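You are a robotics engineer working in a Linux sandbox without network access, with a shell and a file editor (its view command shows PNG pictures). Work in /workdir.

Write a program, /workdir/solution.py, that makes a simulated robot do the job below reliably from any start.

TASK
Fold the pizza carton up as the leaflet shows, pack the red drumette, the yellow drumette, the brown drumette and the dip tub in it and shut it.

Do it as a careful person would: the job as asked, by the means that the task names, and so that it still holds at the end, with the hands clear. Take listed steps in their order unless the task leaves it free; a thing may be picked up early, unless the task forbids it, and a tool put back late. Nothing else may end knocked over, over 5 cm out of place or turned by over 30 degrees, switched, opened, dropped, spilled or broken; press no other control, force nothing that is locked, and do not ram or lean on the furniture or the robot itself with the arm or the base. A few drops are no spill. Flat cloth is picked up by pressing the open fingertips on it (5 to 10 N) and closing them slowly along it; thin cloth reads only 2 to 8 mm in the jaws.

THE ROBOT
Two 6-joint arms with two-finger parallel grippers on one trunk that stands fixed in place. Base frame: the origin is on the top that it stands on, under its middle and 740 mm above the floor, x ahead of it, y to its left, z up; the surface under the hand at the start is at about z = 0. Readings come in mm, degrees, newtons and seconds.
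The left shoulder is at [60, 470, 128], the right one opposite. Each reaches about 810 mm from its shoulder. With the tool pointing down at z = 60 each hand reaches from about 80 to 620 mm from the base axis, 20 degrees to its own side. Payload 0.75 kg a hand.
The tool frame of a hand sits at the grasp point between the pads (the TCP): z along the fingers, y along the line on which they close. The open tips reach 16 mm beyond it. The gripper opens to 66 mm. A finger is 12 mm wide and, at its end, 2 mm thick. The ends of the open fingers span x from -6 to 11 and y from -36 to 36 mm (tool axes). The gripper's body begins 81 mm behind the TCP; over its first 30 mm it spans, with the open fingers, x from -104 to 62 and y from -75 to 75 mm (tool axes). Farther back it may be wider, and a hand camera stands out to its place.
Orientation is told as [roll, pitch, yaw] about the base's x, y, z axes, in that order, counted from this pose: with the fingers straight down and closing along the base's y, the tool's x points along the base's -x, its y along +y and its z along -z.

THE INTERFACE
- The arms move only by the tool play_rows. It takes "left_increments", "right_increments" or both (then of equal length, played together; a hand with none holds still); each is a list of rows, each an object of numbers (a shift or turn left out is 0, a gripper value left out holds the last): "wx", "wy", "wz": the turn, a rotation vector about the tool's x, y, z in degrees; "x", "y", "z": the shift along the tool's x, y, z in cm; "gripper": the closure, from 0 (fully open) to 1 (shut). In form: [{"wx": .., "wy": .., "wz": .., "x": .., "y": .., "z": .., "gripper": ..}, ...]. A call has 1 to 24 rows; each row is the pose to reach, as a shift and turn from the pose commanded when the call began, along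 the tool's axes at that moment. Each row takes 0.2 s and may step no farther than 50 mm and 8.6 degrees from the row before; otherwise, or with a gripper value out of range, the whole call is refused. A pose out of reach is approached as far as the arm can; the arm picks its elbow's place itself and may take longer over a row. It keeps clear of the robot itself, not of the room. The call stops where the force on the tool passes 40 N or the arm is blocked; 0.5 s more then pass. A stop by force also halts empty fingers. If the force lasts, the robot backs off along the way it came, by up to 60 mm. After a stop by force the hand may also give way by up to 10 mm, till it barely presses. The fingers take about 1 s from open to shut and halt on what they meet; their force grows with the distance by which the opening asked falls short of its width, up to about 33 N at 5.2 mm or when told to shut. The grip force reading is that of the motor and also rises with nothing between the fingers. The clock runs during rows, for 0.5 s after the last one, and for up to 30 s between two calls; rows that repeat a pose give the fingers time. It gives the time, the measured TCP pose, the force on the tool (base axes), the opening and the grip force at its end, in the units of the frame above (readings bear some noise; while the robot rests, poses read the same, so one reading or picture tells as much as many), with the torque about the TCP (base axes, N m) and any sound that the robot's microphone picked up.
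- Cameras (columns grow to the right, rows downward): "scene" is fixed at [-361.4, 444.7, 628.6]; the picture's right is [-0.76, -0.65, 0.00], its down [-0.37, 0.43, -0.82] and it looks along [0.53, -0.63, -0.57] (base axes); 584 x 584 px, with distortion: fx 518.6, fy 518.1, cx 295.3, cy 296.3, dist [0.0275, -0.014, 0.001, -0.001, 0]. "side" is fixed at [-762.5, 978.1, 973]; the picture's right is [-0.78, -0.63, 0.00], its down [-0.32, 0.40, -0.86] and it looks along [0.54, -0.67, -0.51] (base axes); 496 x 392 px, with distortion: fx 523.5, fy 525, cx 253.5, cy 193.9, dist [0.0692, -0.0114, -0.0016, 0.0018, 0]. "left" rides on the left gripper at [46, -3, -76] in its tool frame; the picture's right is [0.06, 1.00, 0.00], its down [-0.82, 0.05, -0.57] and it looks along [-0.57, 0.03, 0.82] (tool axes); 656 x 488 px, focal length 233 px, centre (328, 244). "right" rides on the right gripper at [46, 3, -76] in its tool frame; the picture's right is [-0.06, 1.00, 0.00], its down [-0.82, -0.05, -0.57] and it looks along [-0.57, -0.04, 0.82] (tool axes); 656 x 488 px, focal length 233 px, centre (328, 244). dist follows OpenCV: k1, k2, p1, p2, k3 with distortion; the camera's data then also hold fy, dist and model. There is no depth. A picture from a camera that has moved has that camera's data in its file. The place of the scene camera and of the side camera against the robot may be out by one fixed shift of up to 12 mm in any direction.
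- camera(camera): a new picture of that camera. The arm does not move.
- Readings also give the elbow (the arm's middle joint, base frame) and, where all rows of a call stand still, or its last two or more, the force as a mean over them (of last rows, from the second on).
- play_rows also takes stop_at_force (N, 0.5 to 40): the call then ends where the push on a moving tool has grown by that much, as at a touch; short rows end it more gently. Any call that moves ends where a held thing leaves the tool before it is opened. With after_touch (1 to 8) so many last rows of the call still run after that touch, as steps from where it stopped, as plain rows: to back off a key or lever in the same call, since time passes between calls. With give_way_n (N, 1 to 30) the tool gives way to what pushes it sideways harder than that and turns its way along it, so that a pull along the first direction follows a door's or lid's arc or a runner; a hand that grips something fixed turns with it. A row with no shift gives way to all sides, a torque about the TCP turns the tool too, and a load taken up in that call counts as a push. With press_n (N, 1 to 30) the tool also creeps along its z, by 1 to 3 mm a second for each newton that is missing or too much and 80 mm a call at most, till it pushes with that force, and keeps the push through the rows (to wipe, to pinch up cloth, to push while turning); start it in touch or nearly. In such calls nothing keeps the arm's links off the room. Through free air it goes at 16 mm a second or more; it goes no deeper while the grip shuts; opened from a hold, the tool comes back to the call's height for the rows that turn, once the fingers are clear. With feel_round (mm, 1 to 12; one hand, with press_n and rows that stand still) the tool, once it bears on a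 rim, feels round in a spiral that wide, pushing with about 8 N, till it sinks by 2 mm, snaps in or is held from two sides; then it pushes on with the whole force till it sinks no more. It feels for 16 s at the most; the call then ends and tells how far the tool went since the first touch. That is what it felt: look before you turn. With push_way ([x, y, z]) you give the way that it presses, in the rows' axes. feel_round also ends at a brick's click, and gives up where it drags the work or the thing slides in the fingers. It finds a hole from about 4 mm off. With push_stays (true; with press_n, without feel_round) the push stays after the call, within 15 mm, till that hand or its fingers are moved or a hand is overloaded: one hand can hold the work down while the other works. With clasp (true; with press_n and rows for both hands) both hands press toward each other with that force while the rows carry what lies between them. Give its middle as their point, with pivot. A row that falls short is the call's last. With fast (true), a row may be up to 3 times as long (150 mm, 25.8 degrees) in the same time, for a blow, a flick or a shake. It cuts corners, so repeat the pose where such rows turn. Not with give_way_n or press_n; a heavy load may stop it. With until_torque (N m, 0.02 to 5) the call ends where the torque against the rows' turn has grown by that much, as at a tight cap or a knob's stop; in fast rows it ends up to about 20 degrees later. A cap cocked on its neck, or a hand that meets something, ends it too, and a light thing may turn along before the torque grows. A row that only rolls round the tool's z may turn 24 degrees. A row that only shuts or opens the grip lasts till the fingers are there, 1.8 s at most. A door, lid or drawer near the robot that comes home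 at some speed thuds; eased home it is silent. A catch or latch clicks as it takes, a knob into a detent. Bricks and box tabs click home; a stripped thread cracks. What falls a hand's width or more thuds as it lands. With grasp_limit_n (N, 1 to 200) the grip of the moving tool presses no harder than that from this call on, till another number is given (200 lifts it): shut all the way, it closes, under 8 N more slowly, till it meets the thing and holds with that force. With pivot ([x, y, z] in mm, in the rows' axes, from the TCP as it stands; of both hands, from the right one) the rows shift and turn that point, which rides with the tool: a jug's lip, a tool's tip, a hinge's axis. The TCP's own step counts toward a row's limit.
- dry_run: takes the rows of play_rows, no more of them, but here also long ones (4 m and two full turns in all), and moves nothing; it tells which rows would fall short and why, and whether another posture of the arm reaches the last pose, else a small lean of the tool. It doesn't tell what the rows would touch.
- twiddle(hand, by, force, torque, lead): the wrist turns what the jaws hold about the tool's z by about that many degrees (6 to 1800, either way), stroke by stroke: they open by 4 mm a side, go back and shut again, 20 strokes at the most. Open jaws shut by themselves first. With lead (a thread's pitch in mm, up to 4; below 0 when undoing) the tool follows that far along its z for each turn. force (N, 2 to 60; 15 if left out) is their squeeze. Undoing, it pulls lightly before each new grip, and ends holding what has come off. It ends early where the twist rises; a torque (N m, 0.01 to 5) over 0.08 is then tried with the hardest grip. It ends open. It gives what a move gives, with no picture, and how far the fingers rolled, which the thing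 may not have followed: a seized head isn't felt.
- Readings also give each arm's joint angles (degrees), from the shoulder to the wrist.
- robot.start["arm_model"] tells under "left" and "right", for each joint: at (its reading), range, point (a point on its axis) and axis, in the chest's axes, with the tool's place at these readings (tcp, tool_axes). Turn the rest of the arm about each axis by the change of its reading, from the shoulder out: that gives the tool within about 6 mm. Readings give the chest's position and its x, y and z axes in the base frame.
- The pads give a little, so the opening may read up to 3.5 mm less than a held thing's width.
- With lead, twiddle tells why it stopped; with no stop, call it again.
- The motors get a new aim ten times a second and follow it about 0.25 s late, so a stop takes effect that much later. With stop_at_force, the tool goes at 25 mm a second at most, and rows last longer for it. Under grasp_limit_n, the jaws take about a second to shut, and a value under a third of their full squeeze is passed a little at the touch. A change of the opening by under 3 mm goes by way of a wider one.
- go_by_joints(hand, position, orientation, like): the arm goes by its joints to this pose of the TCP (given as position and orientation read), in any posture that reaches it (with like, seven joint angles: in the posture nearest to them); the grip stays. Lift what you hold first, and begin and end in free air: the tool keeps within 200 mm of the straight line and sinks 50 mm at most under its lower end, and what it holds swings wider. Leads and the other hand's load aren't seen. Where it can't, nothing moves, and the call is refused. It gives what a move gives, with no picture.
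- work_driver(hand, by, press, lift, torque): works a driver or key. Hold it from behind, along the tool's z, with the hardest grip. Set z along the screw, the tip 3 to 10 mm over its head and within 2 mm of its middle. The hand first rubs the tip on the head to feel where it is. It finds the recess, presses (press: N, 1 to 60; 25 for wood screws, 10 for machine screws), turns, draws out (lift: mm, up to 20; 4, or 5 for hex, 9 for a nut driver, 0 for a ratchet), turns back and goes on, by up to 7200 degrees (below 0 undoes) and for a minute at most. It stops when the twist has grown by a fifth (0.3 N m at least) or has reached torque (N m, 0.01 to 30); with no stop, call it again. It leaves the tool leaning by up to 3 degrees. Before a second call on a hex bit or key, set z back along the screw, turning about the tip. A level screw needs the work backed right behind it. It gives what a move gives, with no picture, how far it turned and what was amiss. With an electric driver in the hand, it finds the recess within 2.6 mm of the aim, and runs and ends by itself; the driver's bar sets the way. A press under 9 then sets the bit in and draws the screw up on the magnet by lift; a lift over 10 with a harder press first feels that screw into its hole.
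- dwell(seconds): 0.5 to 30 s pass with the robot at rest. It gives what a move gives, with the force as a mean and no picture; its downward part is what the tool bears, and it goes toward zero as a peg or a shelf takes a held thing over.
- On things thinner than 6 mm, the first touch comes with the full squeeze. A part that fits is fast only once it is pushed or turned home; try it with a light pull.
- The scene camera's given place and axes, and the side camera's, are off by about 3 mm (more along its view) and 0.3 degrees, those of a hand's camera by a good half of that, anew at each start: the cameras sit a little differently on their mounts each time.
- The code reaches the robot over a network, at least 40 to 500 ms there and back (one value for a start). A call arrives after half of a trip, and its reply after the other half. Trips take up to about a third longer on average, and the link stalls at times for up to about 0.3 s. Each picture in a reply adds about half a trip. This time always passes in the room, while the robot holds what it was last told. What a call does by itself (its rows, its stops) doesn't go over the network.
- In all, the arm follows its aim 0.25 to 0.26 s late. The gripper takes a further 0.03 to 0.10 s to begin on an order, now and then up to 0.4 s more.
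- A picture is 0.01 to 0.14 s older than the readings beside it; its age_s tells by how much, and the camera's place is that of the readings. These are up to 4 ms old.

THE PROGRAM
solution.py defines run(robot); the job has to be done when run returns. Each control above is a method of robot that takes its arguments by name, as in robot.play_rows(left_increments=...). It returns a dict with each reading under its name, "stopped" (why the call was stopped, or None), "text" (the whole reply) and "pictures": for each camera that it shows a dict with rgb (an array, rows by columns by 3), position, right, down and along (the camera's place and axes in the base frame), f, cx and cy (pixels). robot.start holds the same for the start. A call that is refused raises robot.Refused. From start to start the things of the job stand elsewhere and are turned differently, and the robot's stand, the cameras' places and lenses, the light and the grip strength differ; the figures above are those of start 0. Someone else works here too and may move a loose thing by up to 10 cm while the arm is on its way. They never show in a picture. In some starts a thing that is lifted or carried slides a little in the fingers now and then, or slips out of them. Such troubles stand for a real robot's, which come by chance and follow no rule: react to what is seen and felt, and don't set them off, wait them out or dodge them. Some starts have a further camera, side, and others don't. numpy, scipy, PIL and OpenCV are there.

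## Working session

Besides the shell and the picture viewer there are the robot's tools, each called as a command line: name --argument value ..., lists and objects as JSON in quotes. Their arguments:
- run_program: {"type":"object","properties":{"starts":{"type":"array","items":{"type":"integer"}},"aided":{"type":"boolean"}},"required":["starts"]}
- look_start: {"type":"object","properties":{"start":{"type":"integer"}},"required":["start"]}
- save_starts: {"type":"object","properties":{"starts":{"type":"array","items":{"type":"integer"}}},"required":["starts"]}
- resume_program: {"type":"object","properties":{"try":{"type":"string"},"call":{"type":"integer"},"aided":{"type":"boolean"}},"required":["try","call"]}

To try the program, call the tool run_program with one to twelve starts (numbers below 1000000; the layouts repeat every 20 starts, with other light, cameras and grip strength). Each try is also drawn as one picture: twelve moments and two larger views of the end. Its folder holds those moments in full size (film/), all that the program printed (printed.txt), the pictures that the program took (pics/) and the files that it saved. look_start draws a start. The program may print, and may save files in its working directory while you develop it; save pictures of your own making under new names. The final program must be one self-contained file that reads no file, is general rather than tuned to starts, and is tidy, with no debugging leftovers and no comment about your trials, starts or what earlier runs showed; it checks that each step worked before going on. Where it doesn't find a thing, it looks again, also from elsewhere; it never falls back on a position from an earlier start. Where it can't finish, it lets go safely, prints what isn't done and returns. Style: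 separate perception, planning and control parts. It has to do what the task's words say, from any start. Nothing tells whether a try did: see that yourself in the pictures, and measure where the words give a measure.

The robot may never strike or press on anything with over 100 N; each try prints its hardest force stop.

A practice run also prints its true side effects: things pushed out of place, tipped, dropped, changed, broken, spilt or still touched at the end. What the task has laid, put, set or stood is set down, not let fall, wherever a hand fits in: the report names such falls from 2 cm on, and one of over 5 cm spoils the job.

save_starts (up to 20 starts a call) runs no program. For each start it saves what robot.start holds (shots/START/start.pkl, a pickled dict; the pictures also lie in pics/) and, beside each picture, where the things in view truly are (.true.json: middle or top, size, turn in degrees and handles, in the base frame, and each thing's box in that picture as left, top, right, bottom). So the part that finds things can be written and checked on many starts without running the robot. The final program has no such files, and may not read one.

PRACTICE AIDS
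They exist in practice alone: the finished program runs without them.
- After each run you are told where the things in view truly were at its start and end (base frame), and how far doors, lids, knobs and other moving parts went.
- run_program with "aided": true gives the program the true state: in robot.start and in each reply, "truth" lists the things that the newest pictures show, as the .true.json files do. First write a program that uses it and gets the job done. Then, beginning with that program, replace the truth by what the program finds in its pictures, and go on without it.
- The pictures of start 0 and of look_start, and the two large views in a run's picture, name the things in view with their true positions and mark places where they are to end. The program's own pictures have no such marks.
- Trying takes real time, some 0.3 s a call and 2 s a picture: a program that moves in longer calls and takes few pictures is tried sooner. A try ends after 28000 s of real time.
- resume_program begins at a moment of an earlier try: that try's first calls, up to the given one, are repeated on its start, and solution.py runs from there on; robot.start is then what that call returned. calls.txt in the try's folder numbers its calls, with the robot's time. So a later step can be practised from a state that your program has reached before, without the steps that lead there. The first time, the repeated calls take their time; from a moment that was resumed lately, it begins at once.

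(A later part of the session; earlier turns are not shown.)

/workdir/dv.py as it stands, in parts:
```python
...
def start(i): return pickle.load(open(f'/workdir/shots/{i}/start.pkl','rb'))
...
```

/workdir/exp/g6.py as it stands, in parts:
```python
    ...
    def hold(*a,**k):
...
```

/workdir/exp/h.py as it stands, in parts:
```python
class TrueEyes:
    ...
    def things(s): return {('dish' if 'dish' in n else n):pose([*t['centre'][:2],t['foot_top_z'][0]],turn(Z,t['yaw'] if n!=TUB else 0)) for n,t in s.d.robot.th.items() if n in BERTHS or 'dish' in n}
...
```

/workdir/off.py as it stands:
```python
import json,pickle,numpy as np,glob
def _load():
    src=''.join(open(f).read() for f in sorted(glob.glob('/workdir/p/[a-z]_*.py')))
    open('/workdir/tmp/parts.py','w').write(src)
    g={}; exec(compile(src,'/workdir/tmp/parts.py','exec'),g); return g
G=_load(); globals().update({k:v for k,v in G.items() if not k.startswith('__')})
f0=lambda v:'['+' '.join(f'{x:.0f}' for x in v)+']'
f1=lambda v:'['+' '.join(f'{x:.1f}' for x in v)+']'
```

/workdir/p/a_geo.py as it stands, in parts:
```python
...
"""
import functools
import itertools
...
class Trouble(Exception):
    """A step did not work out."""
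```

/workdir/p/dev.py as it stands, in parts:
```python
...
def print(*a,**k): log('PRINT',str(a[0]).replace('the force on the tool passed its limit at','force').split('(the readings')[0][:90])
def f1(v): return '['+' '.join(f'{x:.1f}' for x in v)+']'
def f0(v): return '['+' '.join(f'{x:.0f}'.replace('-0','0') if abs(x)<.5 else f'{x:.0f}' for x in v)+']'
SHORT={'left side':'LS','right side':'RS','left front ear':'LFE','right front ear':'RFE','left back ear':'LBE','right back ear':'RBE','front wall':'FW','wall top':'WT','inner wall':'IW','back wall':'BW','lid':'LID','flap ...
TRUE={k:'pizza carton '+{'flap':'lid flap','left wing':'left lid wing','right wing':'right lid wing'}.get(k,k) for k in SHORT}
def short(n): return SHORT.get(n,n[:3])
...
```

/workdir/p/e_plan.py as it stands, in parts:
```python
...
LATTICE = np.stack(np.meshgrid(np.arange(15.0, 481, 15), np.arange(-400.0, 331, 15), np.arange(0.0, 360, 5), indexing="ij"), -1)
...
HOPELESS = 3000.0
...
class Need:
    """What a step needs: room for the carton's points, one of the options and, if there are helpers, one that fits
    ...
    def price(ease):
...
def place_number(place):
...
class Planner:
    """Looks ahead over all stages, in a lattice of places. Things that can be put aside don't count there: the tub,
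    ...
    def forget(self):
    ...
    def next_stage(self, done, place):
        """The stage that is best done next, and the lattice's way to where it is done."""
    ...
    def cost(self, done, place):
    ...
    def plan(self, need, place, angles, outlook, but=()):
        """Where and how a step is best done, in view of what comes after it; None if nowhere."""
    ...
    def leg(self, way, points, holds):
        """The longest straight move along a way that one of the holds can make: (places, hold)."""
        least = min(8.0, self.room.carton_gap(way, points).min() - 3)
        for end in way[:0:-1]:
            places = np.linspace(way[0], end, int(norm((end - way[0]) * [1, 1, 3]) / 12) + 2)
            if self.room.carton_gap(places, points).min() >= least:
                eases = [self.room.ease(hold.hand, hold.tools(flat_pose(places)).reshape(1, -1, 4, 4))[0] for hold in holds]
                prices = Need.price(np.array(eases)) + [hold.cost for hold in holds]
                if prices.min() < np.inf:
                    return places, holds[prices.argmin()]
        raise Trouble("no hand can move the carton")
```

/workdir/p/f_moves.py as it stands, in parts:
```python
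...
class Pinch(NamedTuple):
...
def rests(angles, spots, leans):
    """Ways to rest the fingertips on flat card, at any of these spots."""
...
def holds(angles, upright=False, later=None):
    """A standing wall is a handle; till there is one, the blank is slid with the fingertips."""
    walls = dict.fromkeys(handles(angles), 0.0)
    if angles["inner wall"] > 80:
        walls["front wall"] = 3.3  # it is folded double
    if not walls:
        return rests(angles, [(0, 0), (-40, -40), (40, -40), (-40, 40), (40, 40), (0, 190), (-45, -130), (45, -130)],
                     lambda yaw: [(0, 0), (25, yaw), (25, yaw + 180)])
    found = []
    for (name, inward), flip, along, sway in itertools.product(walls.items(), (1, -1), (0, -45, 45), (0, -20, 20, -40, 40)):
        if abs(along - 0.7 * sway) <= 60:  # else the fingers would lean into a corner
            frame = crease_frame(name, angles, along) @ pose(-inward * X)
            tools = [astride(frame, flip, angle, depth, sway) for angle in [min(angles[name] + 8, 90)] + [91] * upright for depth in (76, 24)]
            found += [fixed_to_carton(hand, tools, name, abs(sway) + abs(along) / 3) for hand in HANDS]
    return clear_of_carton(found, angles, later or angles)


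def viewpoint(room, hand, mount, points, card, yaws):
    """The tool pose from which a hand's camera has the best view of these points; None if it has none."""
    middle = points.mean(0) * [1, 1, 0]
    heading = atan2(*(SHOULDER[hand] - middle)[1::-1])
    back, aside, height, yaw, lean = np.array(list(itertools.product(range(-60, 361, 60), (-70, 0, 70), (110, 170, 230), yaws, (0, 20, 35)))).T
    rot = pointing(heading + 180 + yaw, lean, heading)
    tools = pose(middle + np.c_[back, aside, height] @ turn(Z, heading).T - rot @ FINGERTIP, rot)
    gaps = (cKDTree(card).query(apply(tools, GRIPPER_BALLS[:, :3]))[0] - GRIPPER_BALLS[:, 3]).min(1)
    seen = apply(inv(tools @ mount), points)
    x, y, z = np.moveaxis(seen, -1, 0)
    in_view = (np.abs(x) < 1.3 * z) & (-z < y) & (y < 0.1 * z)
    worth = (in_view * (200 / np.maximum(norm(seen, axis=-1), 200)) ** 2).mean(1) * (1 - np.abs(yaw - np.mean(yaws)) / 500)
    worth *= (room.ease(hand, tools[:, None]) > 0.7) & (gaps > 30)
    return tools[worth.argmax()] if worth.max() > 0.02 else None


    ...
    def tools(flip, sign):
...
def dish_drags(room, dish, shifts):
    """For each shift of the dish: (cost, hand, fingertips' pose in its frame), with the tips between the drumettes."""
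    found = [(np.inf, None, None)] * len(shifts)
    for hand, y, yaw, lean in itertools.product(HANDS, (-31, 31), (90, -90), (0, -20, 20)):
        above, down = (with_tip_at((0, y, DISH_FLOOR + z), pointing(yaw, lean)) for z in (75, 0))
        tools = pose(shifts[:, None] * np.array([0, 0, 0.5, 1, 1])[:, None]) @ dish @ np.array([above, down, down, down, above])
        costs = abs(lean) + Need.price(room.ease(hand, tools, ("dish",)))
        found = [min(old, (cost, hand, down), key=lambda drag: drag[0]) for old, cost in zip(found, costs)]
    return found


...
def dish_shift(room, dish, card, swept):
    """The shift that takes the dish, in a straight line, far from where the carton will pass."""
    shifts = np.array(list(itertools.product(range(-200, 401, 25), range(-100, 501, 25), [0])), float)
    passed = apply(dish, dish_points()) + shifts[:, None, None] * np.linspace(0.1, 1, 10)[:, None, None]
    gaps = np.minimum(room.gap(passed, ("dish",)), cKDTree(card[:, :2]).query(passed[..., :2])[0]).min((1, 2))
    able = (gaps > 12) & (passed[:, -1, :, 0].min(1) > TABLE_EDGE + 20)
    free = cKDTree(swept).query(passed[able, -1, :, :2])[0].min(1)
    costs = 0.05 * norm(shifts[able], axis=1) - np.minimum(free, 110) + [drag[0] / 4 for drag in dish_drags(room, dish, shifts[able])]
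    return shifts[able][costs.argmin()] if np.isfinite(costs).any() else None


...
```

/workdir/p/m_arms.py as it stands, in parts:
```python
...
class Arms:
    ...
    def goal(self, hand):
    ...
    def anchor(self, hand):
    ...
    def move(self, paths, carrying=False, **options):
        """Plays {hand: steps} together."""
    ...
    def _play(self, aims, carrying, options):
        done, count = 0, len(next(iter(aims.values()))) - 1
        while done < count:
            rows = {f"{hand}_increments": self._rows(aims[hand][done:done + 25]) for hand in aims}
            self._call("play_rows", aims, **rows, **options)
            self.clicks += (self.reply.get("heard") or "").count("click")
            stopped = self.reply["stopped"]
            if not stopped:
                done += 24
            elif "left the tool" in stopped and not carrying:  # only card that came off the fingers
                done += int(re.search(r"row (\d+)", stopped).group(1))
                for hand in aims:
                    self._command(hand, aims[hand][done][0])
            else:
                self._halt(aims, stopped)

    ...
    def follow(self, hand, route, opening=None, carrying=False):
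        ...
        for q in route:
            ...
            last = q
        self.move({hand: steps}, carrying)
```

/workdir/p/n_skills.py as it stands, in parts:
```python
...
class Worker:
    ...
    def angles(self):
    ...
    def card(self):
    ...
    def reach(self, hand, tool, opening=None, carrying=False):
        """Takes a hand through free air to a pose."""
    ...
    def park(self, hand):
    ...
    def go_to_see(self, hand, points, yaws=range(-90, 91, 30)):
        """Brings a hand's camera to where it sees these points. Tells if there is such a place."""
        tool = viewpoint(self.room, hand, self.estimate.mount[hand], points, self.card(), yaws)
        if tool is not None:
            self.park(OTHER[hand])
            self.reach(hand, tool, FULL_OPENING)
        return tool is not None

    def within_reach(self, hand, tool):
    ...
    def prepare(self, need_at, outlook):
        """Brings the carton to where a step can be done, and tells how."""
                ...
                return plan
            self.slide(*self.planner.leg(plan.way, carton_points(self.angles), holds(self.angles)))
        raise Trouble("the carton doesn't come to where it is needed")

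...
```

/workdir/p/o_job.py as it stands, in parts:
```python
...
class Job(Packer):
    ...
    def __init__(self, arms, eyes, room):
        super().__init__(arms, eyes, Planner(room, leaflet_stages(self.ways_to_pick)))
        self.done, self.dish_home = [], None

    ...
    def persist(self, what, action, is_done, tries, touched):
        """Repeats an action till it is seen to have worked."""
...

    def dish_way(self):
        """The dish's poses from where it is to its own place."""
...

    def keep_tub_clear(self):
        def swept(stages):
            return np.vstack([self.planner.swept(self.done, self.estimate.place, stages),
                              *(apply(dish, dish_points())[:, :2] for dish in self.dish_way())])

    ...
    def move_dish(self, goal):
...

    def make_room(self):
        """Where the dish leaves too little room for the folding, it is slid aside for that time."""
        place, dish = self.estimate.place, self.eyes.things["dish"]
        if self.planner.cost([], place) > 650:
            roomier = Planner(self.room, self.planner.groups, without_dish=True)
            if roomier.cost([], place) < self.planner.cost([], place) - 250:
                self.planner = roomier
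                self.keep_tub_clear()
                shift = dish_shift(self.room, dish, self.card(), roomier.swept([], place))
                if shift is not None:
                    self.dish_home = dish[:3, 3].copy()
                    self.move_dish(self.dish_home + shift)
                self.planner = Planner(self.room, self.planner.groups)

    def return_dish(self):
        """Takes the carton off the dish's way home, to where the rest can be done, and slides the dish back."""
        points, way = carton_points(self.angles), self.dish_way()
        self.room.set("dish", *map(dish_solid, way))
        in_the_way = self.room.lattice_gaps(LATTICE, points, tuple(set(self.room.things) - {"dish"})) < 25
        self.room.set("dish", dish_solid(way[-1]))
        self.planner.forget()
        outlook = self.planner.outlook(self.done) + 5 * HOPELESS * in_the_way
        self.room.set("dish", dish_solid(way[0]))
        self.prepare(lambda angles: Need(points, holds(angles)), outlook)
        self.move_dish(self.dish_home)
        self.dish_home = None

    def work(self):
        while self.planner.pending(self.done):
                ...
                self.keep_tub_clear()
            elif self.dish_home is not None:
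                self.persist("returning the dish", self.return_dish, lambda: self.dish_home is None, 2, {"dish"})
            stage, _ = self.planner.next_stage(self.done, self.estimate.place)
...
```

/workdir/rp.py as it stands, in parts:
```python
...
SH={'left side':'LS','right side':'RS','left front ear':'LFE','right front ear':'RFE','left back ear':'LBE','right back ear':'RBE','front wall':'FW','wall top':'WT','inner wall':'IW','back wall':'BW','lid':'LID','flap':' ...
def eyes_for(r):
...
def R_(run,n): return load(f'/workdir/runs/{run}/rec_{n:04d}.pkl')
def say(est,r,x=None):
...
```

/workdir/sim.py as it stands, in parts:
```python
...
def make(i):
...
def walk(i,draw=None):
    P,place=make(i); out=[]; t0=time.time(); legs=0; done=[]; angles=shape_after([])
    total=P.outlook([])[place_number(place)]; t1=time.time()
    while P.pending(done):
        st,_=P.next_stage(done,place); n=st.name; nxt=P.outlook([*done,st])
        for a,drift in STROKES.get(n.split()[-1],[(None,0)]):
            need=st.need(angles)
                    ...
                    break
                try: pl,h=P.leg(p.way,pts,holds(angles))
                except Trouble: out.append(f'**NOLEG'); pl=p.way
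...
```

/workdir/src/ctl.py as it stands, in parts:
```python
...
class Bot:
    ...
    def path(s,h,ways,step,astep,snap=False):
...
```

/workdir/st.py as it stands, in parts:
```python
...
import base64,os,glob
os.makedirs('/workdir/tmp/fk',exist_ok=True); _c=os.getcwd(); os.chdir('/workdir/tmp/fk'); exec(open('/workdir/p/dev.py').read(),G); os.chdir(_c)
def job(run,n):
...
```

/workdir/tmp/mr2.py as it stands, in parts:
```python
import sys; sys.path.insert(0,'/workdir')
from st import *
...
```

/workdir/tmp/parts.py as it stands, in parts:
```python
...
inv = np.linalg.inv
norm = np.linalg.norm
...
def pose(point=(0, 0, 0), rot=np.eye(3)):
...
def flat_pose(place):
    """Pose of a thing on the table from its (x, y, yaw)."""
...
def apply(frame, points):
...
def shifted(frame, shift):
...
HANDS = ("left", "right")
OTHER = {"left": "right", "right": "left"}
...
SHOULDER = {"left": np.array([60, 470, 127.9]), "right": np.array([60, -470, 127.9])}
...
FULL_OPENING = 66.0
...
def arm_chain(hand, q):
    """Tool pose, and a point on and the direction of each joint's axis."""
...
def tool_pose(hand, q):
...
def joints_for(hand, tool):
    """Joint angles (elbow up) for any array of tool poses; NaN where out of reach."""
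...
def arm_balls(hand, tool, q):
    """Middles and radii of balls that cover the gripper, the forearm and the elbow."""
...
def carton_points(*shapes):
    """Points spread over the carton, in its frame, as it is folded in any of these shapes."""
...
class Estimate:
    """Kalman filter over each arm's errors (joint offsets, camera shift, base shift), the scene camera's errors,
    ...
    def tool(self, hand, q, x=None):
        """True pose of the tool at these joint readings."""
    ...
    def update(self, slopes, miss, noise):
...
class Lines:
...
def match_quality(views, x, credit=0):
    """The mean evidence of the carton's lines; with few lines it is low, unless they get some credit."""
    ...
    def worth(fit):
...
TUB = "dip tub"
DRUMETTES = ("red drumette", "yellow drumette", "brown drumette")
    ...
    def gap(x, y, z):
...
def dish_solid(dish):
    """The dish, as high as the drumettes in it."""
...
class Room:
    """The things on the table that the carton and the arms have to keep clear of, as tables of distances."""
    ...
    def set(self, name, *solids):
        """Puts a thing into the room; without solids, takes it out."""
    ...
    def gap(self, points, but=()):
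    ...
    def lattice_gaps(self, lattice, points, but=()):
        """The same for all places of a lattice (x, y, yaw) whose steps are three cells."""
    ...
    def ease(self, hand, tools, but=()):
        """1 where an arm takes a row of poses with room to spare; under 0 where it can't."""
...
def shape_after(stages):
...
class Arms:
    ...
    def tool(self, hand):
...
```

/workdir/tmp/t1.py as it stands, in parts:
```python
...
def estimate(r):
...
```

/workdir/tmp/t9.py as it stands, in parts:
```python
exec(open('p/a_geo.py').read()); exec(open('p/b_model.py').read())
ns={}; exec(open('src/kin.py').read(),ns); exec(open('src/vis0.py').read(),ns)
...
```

```bash
cd /workdir && cat > ed.py <<'E'
def sub(f,a,b,n=1):
    s=open('/workdir/p/'+f).read(); assert s.count(a)>=1,(f,a); open('/workdir/p/'+f,'w').write(s.replace(a,b,n))
def between(f,a,b,new):
    s=open('/workdir/p/'+f).read(); i=s.index(a); j=s.index(b,i) if b else len(s); open('/workdir/p/'+f,'w').write(s[:i]+new+s[j:])
E
python3 - <<'E'
import sys; sys.path.insert(0,'/workdir')
from ed import *
f='f_moves.py'
sub(f,'''    """A standing wall is a handle; till there is one, the blank is slid with the fingertips."""''','''    """The ways to grip the standing walls."""''')
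between(f,'    if not walls:\n        return rests','    found = []\n    for (name, inward)','')
sub(f,'''def viewpoint(''','''def slide_holds(angles):
    """The ways to move the carton: by a wall, or else, without turning it, with the fingertips on what lies flat."""
    spots = [(0, 0), (-40, -40), (40, -40), (-40, 40), (40, 40)]
    spots += [(0, 190)] * (angles["back wall"] < 4) + [(-45, -130), (45, -130)] * (angles["front wall"] < 4)
    return holds(angles) + [rest._replace(cost=rest.cost + 150)
                            for rest in rests(angles, spots, lambda yaw: [(0, 0), (25, yaw), (25, yaw + 180)])]


def viewpoint(''')
sub(f,'''    gaps = np.minimum(room.gap(passed, ("dish",)),''','''    gaps = np.minimum(room.gap(passed, ("dish", TUB)),''')
sub(f,'''0.05 * norm(shifts[able], axis=1) - np.minimum(free, 110)''','''0.12 * norm(shifts[able], axis=1) - np.minimum(free, 70)''')
sub(f,'''Need.price(room.ease(hand, tools, ("dish",)))''','''Need.price(room.ease(hand, tools, ("dish", TUB)))''')
f='e_plan.py'
sub(f,'''                eases = [self.room.ease(hold.hand, hold.tools(flat_pose(places)).reshape(1, -1, 4, 4))[0] for hold in holds]
                prices = Need.price(np.array(eases)) + [hold.cost for hold in holds]
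                if prices.min() < np.inf:
                    return places, holds[prices.argmin()]
''','''                apt = [hold for hold in holds if hold.how != "rest" or abs(end[2] - way[0, 2]) < 3]
                eases = [self.room.ease(hold.hand, hold.tools(flat_pose(places)).reshape(1, -1, 4, 4))[0] for hold in apt]
                prices = Need.price(np.array(eases)) + [hold.cost for hold in apt]
                if prices.min(initial=np.inf) < np.inf:
                    return places, apt[prices.argmin()]
''')
sub('n_skills.py','carton_points(self.angles), holds(self.angles)))','carton_points(self.angles), slide_holds(self.angles)))')
f='o_job.py'
sub(f,'self.done, self.dish_home = [], None','self.done = []\n        self.dish_way = []  # while the dish is to stand aside, its poses from there to its own place')
between(f,'    def dish_way(self):','    def keep_tub_clear','')
sub(f,'for dish in self.dish_way())','for dish in self.dish_way)')
between(f,'    def make_room(self):','    def work(self):','''    def make_room(self):
        """Where the dish leaves too little room for the folding, it is slid aside for that time."""
        place, dish = self.estimate.place, self.eyes.things["dish"]
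        if self.planner.cost([], place) > 1100:
            roomier = Planner(self.room, self.planner.groups, without_dish=True)
            shift = dish_shift(self.room, dish, self.card(), roomier.swept([], place))
            if shift is not None and roomier.cost([], place) < self.planner.cost([], place) - 400:
                self.planner, self.dish_way = roomier, list(pose(np.linspace(shift, 0, 8)) @ dish)
                self.keep_tub_clear()
                self.move_dish(self.dish_way[0][:3, 3])
                self.planner = Planner(self.room, self.planner.groups)

    def return_dish(self):
        """Takes the carton off the dish's way home, to where the rest can be done, and slides the dish back."""
        points, way = carton_points(self.angles), self.dish_way
        self.room.set("dish", *map(dish_solid, way))
        in_the_way = self.room.lattice_gaps(LATTICE, points, tuple(set(self.room.things) - {"dish"})) < 25
        self.room.set("dish", dish_solid(way[-1]))
        self.planner.forget()
        outlook = self.planner.outlook(self.done) + 5 * HOPELESS * in_the_way
        self.room.set("dish", dish_solid(self.eyes.things["dish"]))
        self.prepare(lambda angles: Need(points, slide_holds(angles)), outlook)
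        self.move_dish(way[-1][:3, 3])
        self.dish_way = []

''')
sub(f,'''            elif self.dish_home is not None:
                self.persist("returning the dish", self.return_dish, lambda: self.dish_home is None, 2, {"dish"})''','''            else:
                self.persist("returning the dish", self.return_dish, lambda: not self.dish_way, 2, {"dish"})''')
s=open('/workdir/p/dev.py').read().replace('dish_home','dish_way'); s=s.replace("eyes.things,eyes.packed,eyes.unsure,w.held,w.dish_way,w.parked=things,packed,unsure,held,home,parked","eyes.things,eyes.packed,eyes.unsure,w.held,w.dish_way,w.parked=things,packed,unsure,held,home if isinstance(home,list) else [],parked; eyes.locked=arms.clicks>0; w.presses=int('tabs' in names)")
open('/workdir/p/dev.py','w').write(s)
s=open('/workdir/sim.py').read().replace('pts,holds(angles)','pts,slide_holds(angles)')
s=s.replace("    total=P.outlook([])[place_number(place)]; t1=time.time()\n","""    total=P.outlook([])[place_number(place)]; way=[]; th=P.th['oblong dish']; dish=flat_pose([*th['centre'][:2],th['yaw']]); things0=dict(P.things)
    if total>1100:
        R=Planner(P.room,P.groups,without_dish=True); shift=dish_shift(P.room,dish,apply(flat_pose(place),carton_points(angles)),R.swept([],place))
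        way=list(pose(np.linspace(shift,0,8))@dish); P.room.set('dish',dish_solid(way[0])); P.forget(); del R
        for n in DRUMETTES: P.things[n]=shifted(P.things[n],shift)
        out.append(f'dish{f0(shift)} {P.cost([],place):.0f}')
    t1=time.time()
""").replace("        st,_=P.next_stage(done,place); n=st.name; nxt=P.outlook([*done,st])\n","""        if way and angles['back wall']>15:
            pts=carton_points(angles); P.things.update(things0)
            P.room.set('dish',*map(dish_solid,way)); itw=P.room.lattice_gaps(LATTICE,pts,tuple(set(P.room.things)-{'dish'}))<25
            P.room.set('dish',dish_solid(way[-1])); P.forget(); ol=P.outlook(done)+5*HOPELESS*itw; P.room.set('dish',dish_solid(way[0]))
            p=P.plan(Need(pts,slide_holds(angles)),place,angles,ol); place=p.way[-1].copy(); out.append(f'home{f0(place)} {ol[place_number(place)]:.0f}')
            P.room.set('dish',dish_solid(way[-1])); way=[]
        st,_=P.next_stage(done,place); n=st.name; nxt=P.outlook([*done,st])
""")
open('/workdir/sim.py','w').write(s)
E
cd /workdir; OMP_NUM_THREADS=1 python3 sim.py 6 19 > tmp/a.txt 2>&1 & OMP_NUM_THREADS=1 python3 sim.py 8 18; wait; cat tmp/a.txt
```

```text
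8 254+28s cost 10480 legs 7 dish[175 500 0] 476 LS[60 -145 177] RS[150 -145 155] IW[195 -55 140] RBE[225 -55 150] RW[240 -25 150] BW[240 -25 125] (BW 0.49) home[420 20 10] 81 lid[405 110 10]
18 18+16s cost 946 legs 13 LS[15 -190 175] RS[75 35 90] RS[105 35 90] IW[180 -10 90] LW[315 -25 95] LW[345 -10 95] LW[345 5 100] RW[360 20 85] RW[360 20 85] . (flap 0.50) (flap 0.44) (flap 0.50) . BW[255 20 55] (BW 0.49) lid[180 5 25]
6 159+26s cost 13161 legs 9 dish[200 300 0] 556 LS[15 -175 164] RS[180 80 115] (RS 0.50) (RS 0.50) IW[210 50 95] LBE[225 50 90] RW[225 50 20] flap[225 50 0] BW[240 80 -30] home[405 80 -75] 246 (RD 0.44) (YD 0.44) (BD 0.44) (DT 0.44) . lid[195 -10 -70]
19 169+26s cost 4000 legs 8 dish[375 400 0] 483 RS[105 125 130] RS[210 125 130] IW[225 140 45] LBE[225 125 0] flap[270 110 0] flap[285 110 0] BW[300 110 0] home[435 110 -10] 164 lid[315 95 -5]
```

```bash
cd /workdir && for n in 41 43 44 51 52; do echo "$n: $(cat runs/086_start$n/log.txt | cut -c1-1500)"; done; ls runs/086_start45/rec_* | sed 's/.*_//;s/.pkl//' | sort -n | awk '$1>278 && $1<400' | tr '\n' ' '; cat vw.py
```

```text
41: lea dip red[2 4 -2] yel[4 -1 4] bro[0 7 2] dis[-1 5 -1]; 
43: 
44: lea[7 -1 0] dip red[2 6 0] yel[4 6 -6] bro[8 -7 -14] dis[2 6 0]; 
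51: lea[5 7 1] dip red[-1 -1 5] yel[-2 5 -2] bro dis[-2 4 2]; 21 dip; 23 dip[-3 4 0]; 
52: 7 err[6 11 0]; 10 err[12 1 0]; ! 12 row 8 (row 8: the arm would meet the robot's body; short by 5.0 mm and; 13 err[13 2 0]; lea[15 1 1] dip[11 2 0] red[-1 -5 -2] yel[6 -4 4] bro dis; 25 dip[8 1 0]; 27 dip[10 1 0]; PRINT putting the tub aside: the dip tub isn't in the fingers; 33 err[10 -2 0]; 
0280 0283 0288 0290 0311 0313 0335 0337 0342 0344 0367 0370 0382 0384 0394 0396 # vw.py run n[:cam] ... -> tmp/m.png  (scene pictures are cropped round the carton)
import sys; from rec import *
run=sys.argv[1]; ims=[]; labs=[]
for a in sys.argv[2:]:
    if '_' in a: run=a; continue
    n,_,cam=a.partition(':'); r=load(f'/workdir/runs/{run}/rec_{int(n):04d}.pkl')
    for k,p in r['pics'].items():
        if cam and k[0]!=cam: continue
        im=p['rgb']
        if k=='scene':
            d=np.array([*r['place'][:2],25])-p['position']; u=p['cx']+p['f']*(d@p['right'])/(d@p['along']); v=p['cy']+p['f']*(d@p['down'])/(d@p['along'])
            u,v=int(np.clip(u-122,0,584-244)),int(np.clip(v-92,0,584-184)); im=cv2.resize(im[v:v+184,u:u+244],(656,488),interpolation=cv2.INTER_CUBIC)
        ims.append(im); labs.append(f'{run[-2:]} {n} {k}')
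sheet(ims,3 if len(ims)>4 else 2,0.75,labels=labs)
```

```bash
cd /workdir && OMP_NUM_THREADS=1 python3 vw.py 086_start52 7 10 13 27 33 && OMP_NUM_THREADS=1 python3 - <<'E'
from rp import *
for n in (7,10,13,15,33):
    try: r=R_('086_start52',n)
    except Exception as e: print(n,'-'); continue
    e=eyes_for(r); est=e.estimate
    print(n,list(r['pics']),say(est,r,r['x']),f1(r['x'][:12]),f1(r['x'][12:24]),f1(r['x'][24:30]),[round(match_quality([v],r['x'],12),2) for v in e.views])
for n in (283,288,290,311,313,335,337,342,344,367,370,382):
    r=R_('086_start45',n); print(n,f1(r['place']),{SH[k]:round(v) for k,v in r['angles'].items() if k in('left wing','back wall','lid')},f1(r['x'][30:33]-r['place']),round(eyes_for(r).estimate.angles(r['x'])['left wing']))
E
```

```text
7 ['right', 'scene'] [6 11 0]  [0.0 0.0 -0.0 0.0 -0.0 0.0 -0.0 -0.0 0.0 0.0 0.0 0.0] [0.0 -0.1 -0.3 0.2 -1.0 -2.2 0.4 0.2 -0.1 -0.1 -1.2 -0.2] [1.8 11.5 -1.8 -0.3 -0.0 -0.2] [np.float64(1.37), np.float64(1.83)]
10 ['right'] [12 1 0]  [-0.0 0.0 0.0 0.0 0.0 -0.0 0.0 -0.0 -0.0 -0.0 -0.0 -0.0] [-0.5 -0.6 -0.2 2.3 -2.9 -3.0 -1.2 1.2 1.8 -0.4 -0.3 -1.0] [5.0 2.1 -3.5 -0.2 -0.2 -0.5] [np.float64(1.76)]
13 ['right'] [13 2 -0]  [-0.0 -0.0 -0.0 0.0 0.0 -0.0 0.0 -0.0 -0.0 -0.0 -0.0 -0.0] [-0.1 -0.5 -0.1 2.0 -3.0 -2.4 -1.0 1.6 2.0 -0.5 -0.3 -1.2] [5.8 2.3 -3.4 -0.2 -0.1 -0.4] [np.float64(1.61)]
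15 -
33 ['right', 'scene'] [10 -2 0]  [-1.4 -0.1 0.5 2.5 2.1 -2.1 0.7 -0.8 -1.4 2.3 2.8 0.3] [0.2 -0.5 -0.1 2.0 -3.0 -2.6 -0.7 1.6 1.9 -2.5 -3.0 -1.4] [1.6 0.4 -4.3 -0.2 -0.1 -0.5] [np.float64(1.24), np.float64(1.76)]
283 [143.0 -164.0 -156.0] {'BW': 0, 'LID': 0, 'LW': 1} [-1.5 -2.3 360.0] 2
288 [213.0 -141.0 -174.0] {'BW': 0, 'LID': 0, 'LW': 1} [-0.9 -3.1 359.4] 2
290 [213.0 -141.0 -174.0] {'BW': 0, 'LID': 0, 'LW': 1} [-1.1 -0.8 359.7] 3
311 [202.0 -143.0 -176.0] {'BW': 0, 'LID': 0, 'LW': 0} [-0.6 -1.7 359.7] -3
313 [202.0 -143.0 -176.0] {'BW': 0, 'LID': 0, 'LW': 0} [0.0 -2.2 359.5] -3
335 [191.0 -145.0 -178.0] {'BW': 0, 'LID': 0, 'LW': 0} [-0.1 -0.9 359.7] -4
337 [191.0 -145.0 -178.0] {'BW': 0, 'LID': 0, 'LW': 0} [-0.5 -2.0 359.7] -4
342 [227.0 -142.0 -180.0] {'BW': 0, 'LID': 0, 'LW': 0} [-1.1 -2.9 359.7] -4
344 [227.0 -142.0 -180.0] {'BW': 0, 'LID': 0, 'LW': 0} [0.1 -2.0 360.3] -4
367 [214.0 -141.0 177.0] {'BW': 0, 'LID': 0, 'LW': 0} [-0.0 -3.0 0.0] 1
370 [214.0 -141.0 177.0] {'BW': 0, 'LID': 0, 'LW': 0} [0.1 -2.5 0.0] 2
382 [203.0 -140.0 176.0] {'BW': 0, 'LID': 0, 'LW': 11} [0.7 -1.9 -0.4] 12
```

View /workdir/tmp/m.png

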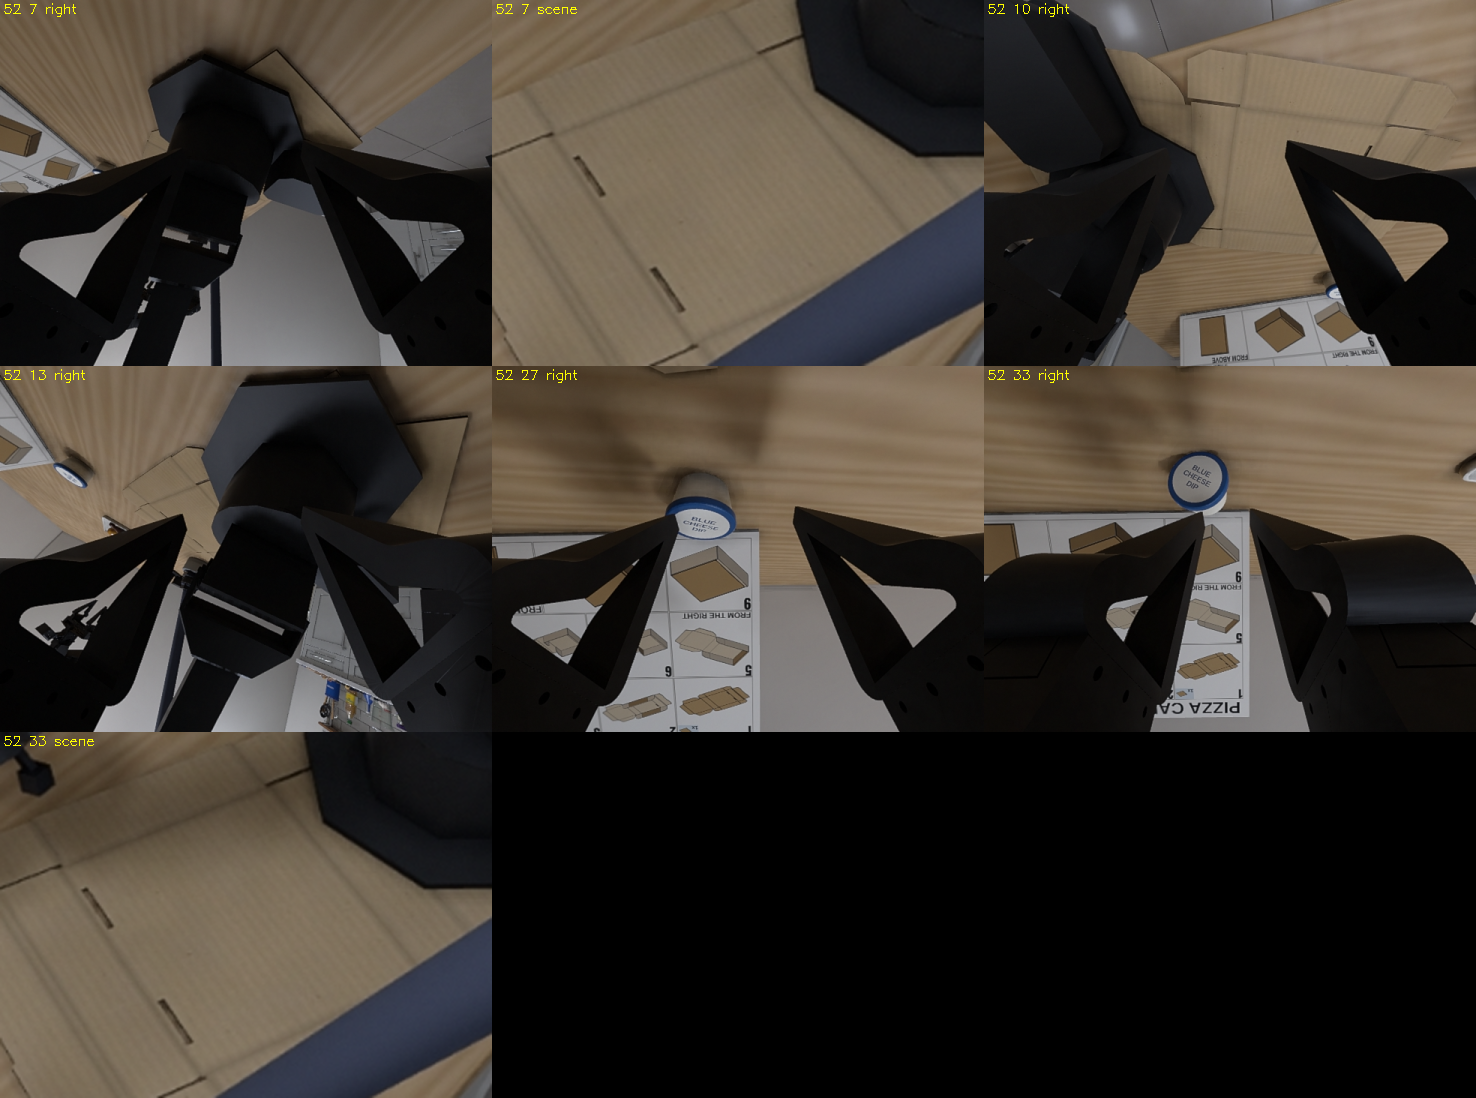

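```bash
cd /workdir && OMP_NUM_THREADS=1 python3 - <<'E'
from rp import *
for n in (25,27,33):
    r=R_('086_start52',n); e=eyes_for(r); est=e.estimate; est.x=r['x']
    h=[k for k in r['pics'] if k in HANDS][0]; T=est.tool(h,r['q'][h]); t=r['things'][TUB]
    print(n,h,f0(r['q'][h]),'tool',f0(T[:3,3]),f1(T[:3,2]),'tub est',f0(r['seen'][TUB][:3,3]),'in tool',f0(apply(inv(T),r['seen'][TUB][:3,3]+13*Z)),'true',t['centre'],t['tilt'])
    print('  read',f0(tool_pose(h,r['q'][h])[:3,3]))
E
sed -n 22,34p runs/086_start52/calls.txt; sed -n 1,200p p/c_v_things.py | sed -n 60,148p
```

```text
25 right [65 5 118 -41 51 85] tool [309 -161 95] [0.5 0.0 -0.8] tub est [347 -182 0] in tool [14 -23 89] true [339.0, -183.0, 17.0] 0
  read [316 -171 95]
27 right [65 9 120 -45 47 91] tool [307 -157 63] [0.5 0.0 -0.8] tub est [349 -182 0] in tool [-5 -28 63] true [339.0, -183.0, 17.0] 0
  read [315 -166 63]
33 right [67 4 118 -41 52 86] tool [295 -159 98] [0.5 0.0 -0.8] tub est [349 -182 0] in tool [3 -26 100] true [339.0, -181.0, 23.0] 77
  read [302 -168 98]
22 64.4 s play_rows
23 64.5 s camera
24 99.2 s play_rows
25 99.3 s camera
26 101.2 s play_rows
27 101.2 s camera
28 103.8 s play_rows
29 106.6 s play_rows
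30 108.8 s play_rows
31 110.3 s play_rows
32 110.4 s camera
33 110.6 s camera
34 114.3 s play_rows
    sums = np.zeros((2, len(poses)))
    for view in views:
        frames, shrink = inv(view.camera()) @ poses, 3 if name == "leaflet" else 1
        points = [apply(frames, part) for part, _ in SHAPES[name]]
        maps = [view.colours(colour)[shrink // 2::shrink, shrink // 2::shrink] for _, colour in SHAPES[name]]
        outlines = [(view.pixels(np.maximum(part, [-np.inf, -np.inf, 16])) + 0.5) / shrink - 0.5 for part in points]
        every = np.concatenate(outlines, 1)
        lows, highs = (np.clip(corner, 0, maps[0].shape[::-1]).astype(int) for corner in (every.min(1), every.max(1) + 2))
        for i in np.nonzero((highs > lows).all(1) & (points[0][..., 2].max(1) > 40))[0]:
            window = np.s_[lows[i, 1]:highs[i, 1], lows[i, 0]:highs[i, 0]]
            labels = np.zeros(maps[0][window].shape, np.uint8)
            for label, outline in enumerate(outlines, 1):
                cv2.fillConvexPoly(labels, cv2.convexHull((8 * (outline[i] - lows[i])).astype(np.int32)), label, shift=3)
            for label, colours in enumerate(maps, 1):
                values = colours[window][labels == label]
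                sums[:, i] += values.sum(), np.abs(values).sum()
    return sums


def fit_thing(views, name, guesses):
    """Improves the best of the guessed places: (pose, share of its outlines that has the right colour, their area)."""
    def poses(places):
        return shifted(flat_pose(places), DISH_FLOOR * (name in DRUMETTES) * Z)

    def scores(places):
        return thing_scores(views, name, poses(places))

    ways = np.vstack([np.zeros(3), np.eye(3), -np.eye(3)]) * [1, 1, {TUB: 0, "leaflet": 0.4, "dish": 0.7}.get(name, 2)]
    fits = []
    for place in guesses[np.argsort(-scores(guesses)[0])[:4]] * [1, 1, name != TUB]:
        step = 16.0 if name in ("leaflet", "dish") else 6.0
        while step > 0.5:
            best = scores(place + step * ways)[0].argmax()
            place, step = place + step * ways[best], step if best else step / 2
        fits.append(place)
    sums = scores(np.array(fits))
    best = sums[0].argmax()
    return poses(fits[best]), 0.5 + 0.5 * sums[0, best] / max(sums[1, best], 1), sums[1, best]


def colour_spots(view, colour, height):
    """Where the strongest patches of a colour lie over the table."""
    patches = cv2.GaussianBlur(np.maximum(view.colours(colour), 0) * view.on_table, (0, 0), 8)
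    rows, columns = np.nonzero((patches == ndimage.maximum_filter(patches, 15)) & (patches > 0.02))
    return view.on_plane(np.c_[columns, rows][np.argsort(-patches[rows, columns])[:6]], height)


def places_around(spots, radius):
    """Places in a ring round each spot, turned in all ways."""
    return (spots[:, None] * [1, 1, 0] + np.c_[_disc(radius, 0)[:, :2], AROUND]).reshape(-1, 3)


def sight_thing(views, name, spots):
    """The best sighting of a small thing or of the dish, near these spots or wherever its colour shows; or None."""
    sightings = []
    for view in views:
        guesses = [*spots] if name == "dish" else [*spots, *colour_spots(view, SHAPES[name][0][1], 33 if name == TUB else 18)]
        if guesses:
            found, share, area = fit_thing([view], name, places_around(np.array(guesses), 14))
            full = FACE_AREA[name] * (view.picture["f"] / norm(view.camera()[:3, 3] - found[:3, 3])) ** 2
            if share > {"dish": 0.8, TUB: 0.7}.get(name, 0.6) and area > max(0.25 * full, 60):
                sightings.append(((share - 0.5) * area, found))
    return max(sightings, key=lambda sighting: sighting[0])[1] if sightings else None


def leaflet_places():
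    """Places all over the table at which the leaflet shows its face to the robot."""
    places = np.array(list(itertools.product(range(100, 700, 50), range(-500, 501, 50), range(0, 360, 15))), float)
    return places[cos(places[:, 2] + 90 - atan2(places[:, 1], places[:, 0])) > 0.2]


def blank_places(view, count):
    """The places at which the flat blank's outline best parts card from wood, which is redder."""
    cell, pad = 8.0, 46
    x, y = (np.arange(low - pad * cell, high + pad * cell, cell) for low, high in TABLE.T)
    points = np.stack(np.meshgrid(x, y, [CARD], indexing="ij"), -1).reshape(-1, 3)
    brown = view.brown.astype(np.float32)
    smooth = cv2.GaussianBlur(np.dstack([view.layers[..., 1] * brown, brown]), (0, 0), 2.0)
    tint, cover = sample(smooth, view.pixels(apply(inv(view.camera()), points))).reshape(len(x), len(y), 2).transpose(2, 0, 1)
    tint = sliding_window_view(np.where(cover > 0.8, tint, np.nan), (len(x) - 2 * pad, len(y) - 2 * pad))
    outer = panel_at(MARK_MIDDLE[:, :2] - 11 * MARK_INWARD[:, :2]) < 0
    yaws, scores = np.arange(0, 360, 3), []
    for yaw in yaws:
        inside, outside = (np.rint(apply(flat_pose([0, 0, yaw]), (MARK_MIDDLE + far * MARK_INWARD)[outer]) / cell).astype(int).T + pad for far in (10, -10))
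        scores.append(np.nansum(np.tanh((tint[outside[0], outside[1]] - tint[inside[0], inside[1]]) / 0.025), 0))
    scores = np.array(scores)
    peaks = np.argwhere(scores == ndimage.maximum_filter(scores, 7, mode="wrap"))
    turns, rows, columns = peaks[np.argsort(-scores[tuple(peaks.T)])[:count]].T
    return np.c_[x[rows + pad], y[columns + pad], yaws[turns]]
```

```bash
cd /workdir && OMP_NUM_THREADS=1 python3 - <<'E'
from rp import *
for run,n in (('086_start52',7),('086_start52',10),('086_start52',13),('086_start48',7),('086_start48',10)):
    try: r=R_(run,n)
    except: print('no',n); continue
    q=r['q']['right']; T=tool_pose('right',q); m,rad=arm_balls('right',T,q); room=Room()
    g=room.gap(m)-rad
    _,pts,_=arm_chain('right',q); a,b=pts[0],pts[2]; t=np.clip((m[:15]-a)@(b-a)/norm(b-a)**2,0,1); d=norm(m[:15]-a-t[:,None]*(b-a),axis=1)-rad[:15]
    print(n,f0(q),f0(T[:3,3]),'gap',f0(g),'upper',f0(d))
E
ls runs/086_start48/rec_* | head -5; grep -rn "short by" runs/*/printed.txt runs/*/log.txt 2>/dev/null | cut -c1-300 | grep -v 086_ | head -3
```

```text
7 [-94 -17 136 -0 96 155] [51 -589 124] gap [42 30 43 59 79 85 85 85 65 71 85 65 59 61 61 63 63 63 63 63] upper [102 126 109 135 134 179 163 199 131 154 195 110 151 184 210]
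10 [111 -37 142 -0 76 122] [7 -327 123] gap [33 75 37 77 36 85 54 85 42 71 85 65 59 61 61 63 63 63 63 63] upper [119 176 103 168 104 206 128 219 116 171 189 133 147 170 188]
13 [-69 -27 145 10 99 157] [116 -518 125] gap [19 2 12 9 59 50 75 71 31 30 81 57 46 61 61 63 63 63 63 63] upper [79 66 82 71 114 118 141 136 99 97 149 73 110 148 179]
7 [-97 -23 141 -11 96 162] [10 -560 125] gap [11 32 16 54 43 85 63 85 37 70 85 65 59 61 61 63 63 63 63 63] upper [74 119 79 124 108 170 132 186 104 139 168 96 131 166 193]
10 [-98 -25 142 -11 95 -123] [10 -554 123] gap [17 19 39 12 85 52 85 66 62 35 85 53 59 61 61 63 63 63 63 63] upper [108 80 112 81 159 98 175 126 130 100 168 108 128 162 190]
runs/086_start48/rec_0007.pkl
runs/086_start48/rec_0010.pkl
runs/086_start48/rec_0013.pkl
runs/086_start48/rec_0017.pkl
runs/086_start48/rec_0019.pkl
runs/005_start17/log.txt:18:18 phi30 R[236.7 -158.5 28.2] e[8.1 1.0 5.1] r[-1.0 1.7 -0.0] F[1.3 3.0 4.8] o52.8 C[146, -186, 2] y-160 t0 LS1  {'right hand out of reach, approached as far as the arm can': 'row 1 (row 1: joint 6 at its end (1 is at the shoulder); short by 3.0 mm and 3.0 degrees)'}
runs/010_start17/log.txt:4:4  R[201.0 -162.2 106.4] e[-5.2 7.4 -9.6] r[1.3 0.4 -13.6] F[0.6 4.7 0.3] o66.1 C[142, -191, 2] y-159 t0  {'right hand out of reach, approached as far as the arm can': 'row 18 (row 18: joint 6 at its end (1 is at the shoulder); short by 5.0 mm and 6.0 degrees)'}
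runs/010_start17/log.txt:6:6  R[201.1 -162.4 106.3] e[69.6 -49.7 19.9] r[23.1 -18.0 -112.6] F[1.4 3.5 -0.7] o66.1 C[142, -191, 2] y-159 t0  {'right hand out of reach, approached as far as the arm can': 'row 1 (row 1: joint 6 at its end (1 is at the shoulder); short by 6.0 mm and 8.0 degrees)'}
```

```bash
cd /workdir && OMP_NUM_THREADS=1 python3 - <<'E'
from off import *
import base64,glob
for run in sorted(glob.glob('runs/086_start*')):
    D=[]
    for f in glob.glob(run+'/state_*.txt'):
        st=pickle.loads(base64.b64decode(open(f).read()))
        for h in HANDS:
            a=st[2][h]
            if a['push']==0 and a['anchored'] and a['opening']>0:
                D.append((norm(tool_pose(h,a['q'])[:3,3]-st[3][h+'_position']),st[0]))
    if D: D=np.array(D); print(run[-2:],len(D),f1(np.percentile(D[:,0],[50,90,100])),D[D[:,0]>12].round().tolist()[:6])
E
```

```text
41 14 [2.0 3.5 5.2] []
42 82 [2.1 4.1 5.3] []
43 12 [1.0 1.8 2.3] []
44 14 [2.0 2.5 2.7] []
45 193 [2.4 7.8 13.5] [[14.0, 337.0]]
46 68 [2.0 6.2 6.2] []
47 66 [2.5 6.6 8.6] []
48 101 [2.9 7.8 27.9] [[19.0, 38.0], [21.0, 63.0], [28.0, 278.0], [19.0, 19.0], [19.0, 21.0], [19.0, 23.0]]
49 185 [1.8 4.0 4.6] []
50 80 [2.2 4.2 4.8] []
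51 14 [2.3 3.1 4.6] []
52 16 [3.2 21.5 41.1] [[41.0, 33.0], [21.0, 19.0], [21.0, 21.0], [22.0, 23.0], [21.0, 17.0]]
```

```bash
cd /workdir && python3 - <<'E'
import sys; sys.path.insert(0,'/workdir')
from ed import *
f='m_arms.py'
sub(f,'''            stopped = self.reply["stopped"]
''','''            stopped = self.reply["stopped"] or next((key for key in self.reply if "out of reach" in key), None)
''')
sub(f,'''        self.move({hand: steps}, carrying)
''','''        self.move({hand: steps}, carrying)
        if norm((self.tool(hand) - self.goal(hand))[:3, 3]) > 14:
            self.anchor(hand)
''')
f='f_moves.py'
sub(f,'''    in_view = (np.abs(x) < 1.3 * z) & (-z < y) & (y < 0.1 * z)
''','''    in_view = (np.abs(x) < 1.3 * z) & (-z < y) & (y < 0.1 * z)
    for share in np.arange(0.1, 0.8, 0.1):
        in_view &= room.gap(points + share * ((tools @ mount)[:, None, :3, 3] - points)) > 0
''')
sub(f,'''    worth *= (room.ease(hand, tools[:, None]) > 0.7) & (gaps > 30)
''','''    worth *= (room.ease(hand, tools[:, None]) > 0.7) & (gaps > 30) & (norm(tools[:, :2, 3] - SHOULDER[hand][:2], axis=1) > 190)
''')
f='n_skills.py'
sub(f,'''        """Brings a hand's camera to where it sees these points. Tells if there is such a place."""
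        tool = viewpoint(self.room, hand, self.estimate.mount[hand], points, self.card(), yaws)
        if tool is not None:
            self.park(OTHER[hand])
            self.reach(hand, tool, FULL_OPENING)
        return tool is not None
''','''        """Brings a hand's camera to where it sees these points. Tells if it got there."""
        with contextlib.suppress(Trouble):
            tool = viewpoint(self.room, hand, self.estimate.mount[hand], points, self.card(), yaws)
            self.park(OTHER[hand])
            self.reach(hand, tool, FULL_OPENING)
            return True
        return False
''')
f='f_moves.py'
sub(f,"best view of these points; None if it has none.","best view of these points.")
sub(f,'''    return tools[worth.argmax()] if worth.max() > 0.02 else None
''','''    if worth.max() < 0.02:
        raise Trouble(f"the {hand} hand has no view of it")
    return tools[worth.argmax()]
''')
sub('a_geo.py','import functools','import contextlib\nimport functools')
E
head -30 p/a_geo.py; cat > tmp/vp.py <<'E'
import sys; sys.path.insert(0,'/workdir')
from sim import *
mount=Estimate(dv.start(0)).mount
for i in range(20):
    P,place=make(i); card=apply(flat_pose(place),carton_points(shape_after([]))); o=[]; t0=time.time()
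    for h in HANDS[::-1]:
        for yaw in (0,-70,70):
            try: T=viewpoint(P.room,h,mount[h],card,card,(yaw-25,yaw,yaw+25)); o.append(h[0]+f0(T[:3,3])+f'q{joints_for(h,T)[2]:.0f}')
            except Trouble: o.append('-')
    print(i,len(card),*o,f'{time.time()-t0:.1f}')
E
OMP_NUM_THREADS=1 python3 tmp/vp.py | head -12
```

```text
"""Folds the pizza carton, packs the three drumettes and the dip tub in it and shuts it.

Parts: geometry, models (arm and carton), perception, planning, control, skills, the job.
Lengths are in mm, angles in degrees, forces in N; poses are 4x4 matrices.
"""
import contextlib
import functools
import itertools
import math
import re
from typing import Callable, NamedTuple

import cv2
import numpy as np
from numpy.lib.stride_tricks import sliding_window_view
from scipy import ndimage, sparse
from scipy.sparse import csgraph
from scipy.spatial import cKDTree
from scipy.spatial.distance import cdist
from scipy.spatial.transform import Rotation

# ======================================================================================
# Geometry
# ======================================================================================

inv = np.linalg.inv
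norm = np.linalg.norm
X, Y, Z = np.eye(3)


0 269 r[24 -274 125]q147 r[17 -211 126]q126 r[92 -263 125]q146 l[103 -92 126]q70 l[98 -148 124]q44 l[106 -90 125]q70 0.8
1 269 r[22 -244 125]q143 r[93 -250 126]q132 r[157 -260 126]q131 l[144 -61 124]q94 l[74 -126 125]q57 l[80 -125 125]q57 0.6
2 269 r[80 -236 126]q130 r[80 -237 126]q131 r[205 -289 126]q131 l[170 -69 124]q91 l[103 -136 125]q51 l[109 -136 125]q51 0.6
3 269 r[98 -242 125]q143 r[163 -271 126]q132 r[220 -301 126]q131 l[179 -72 124]q90 l[183 -130 123]q72 l[114 -80 125]q74 0.6
4 269 r[151 -295 125]q147 r[24 -217 126]q127 r[156 -237 125]q140 l[145 -36 124]q101 l[143 -35 124]q101 l[79 -101 125]q67 0.6
5 269 r[99 -276 125]q147 r[24 -225 126]q128 r[98 -277 125]q147 l[109 -105 125]q65 l[105 -104 125]q65 l[110 -104 125]q65 0.8
6 269 r[51 -254 125]q145 r[-9 -282 123]q157 r[50 -254 125]q145 l[73 -101 126]q67 l[65 -154 123]q68 l[76 -100 125]q67 0.8
7 269 r[24 -281 126]q137 r[16 -224 126]q128 r[91 -275 125]q147 l[102 -101 124]q85 l[101 -100 124]q85 l[108 -44 125]q85 0.7
8 269 r[94 -279 126]q137 r[96 -280 126]q137 r[90 -282 126]q137 l[112 -110 124]q82 l[111 -110 124]q82 l[116 -114 125]q61 0.8
9 269 r[93 -278 126]q137 r[16 -236 126]q130 r[78 -222 126]q128 l[106 -52 124]q98 l[101 -111 124]q82 l[106 -114 125]q61 0.6
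10 269 r[98 -266 125]q146 r[23 -214 126]q126 r[97 -266 125]q146 l[108 -94 125]q69 l[102 -151 124]q42 l[112 -33 125]q88 0.8
11 269 r[107 -247 126]q132 r[42 -261 125]q146 r[99 -189 126]q122 l[115 -76 125]q75 l[109 -133 124]q52 l[117 -75 125]q75 0.9
```

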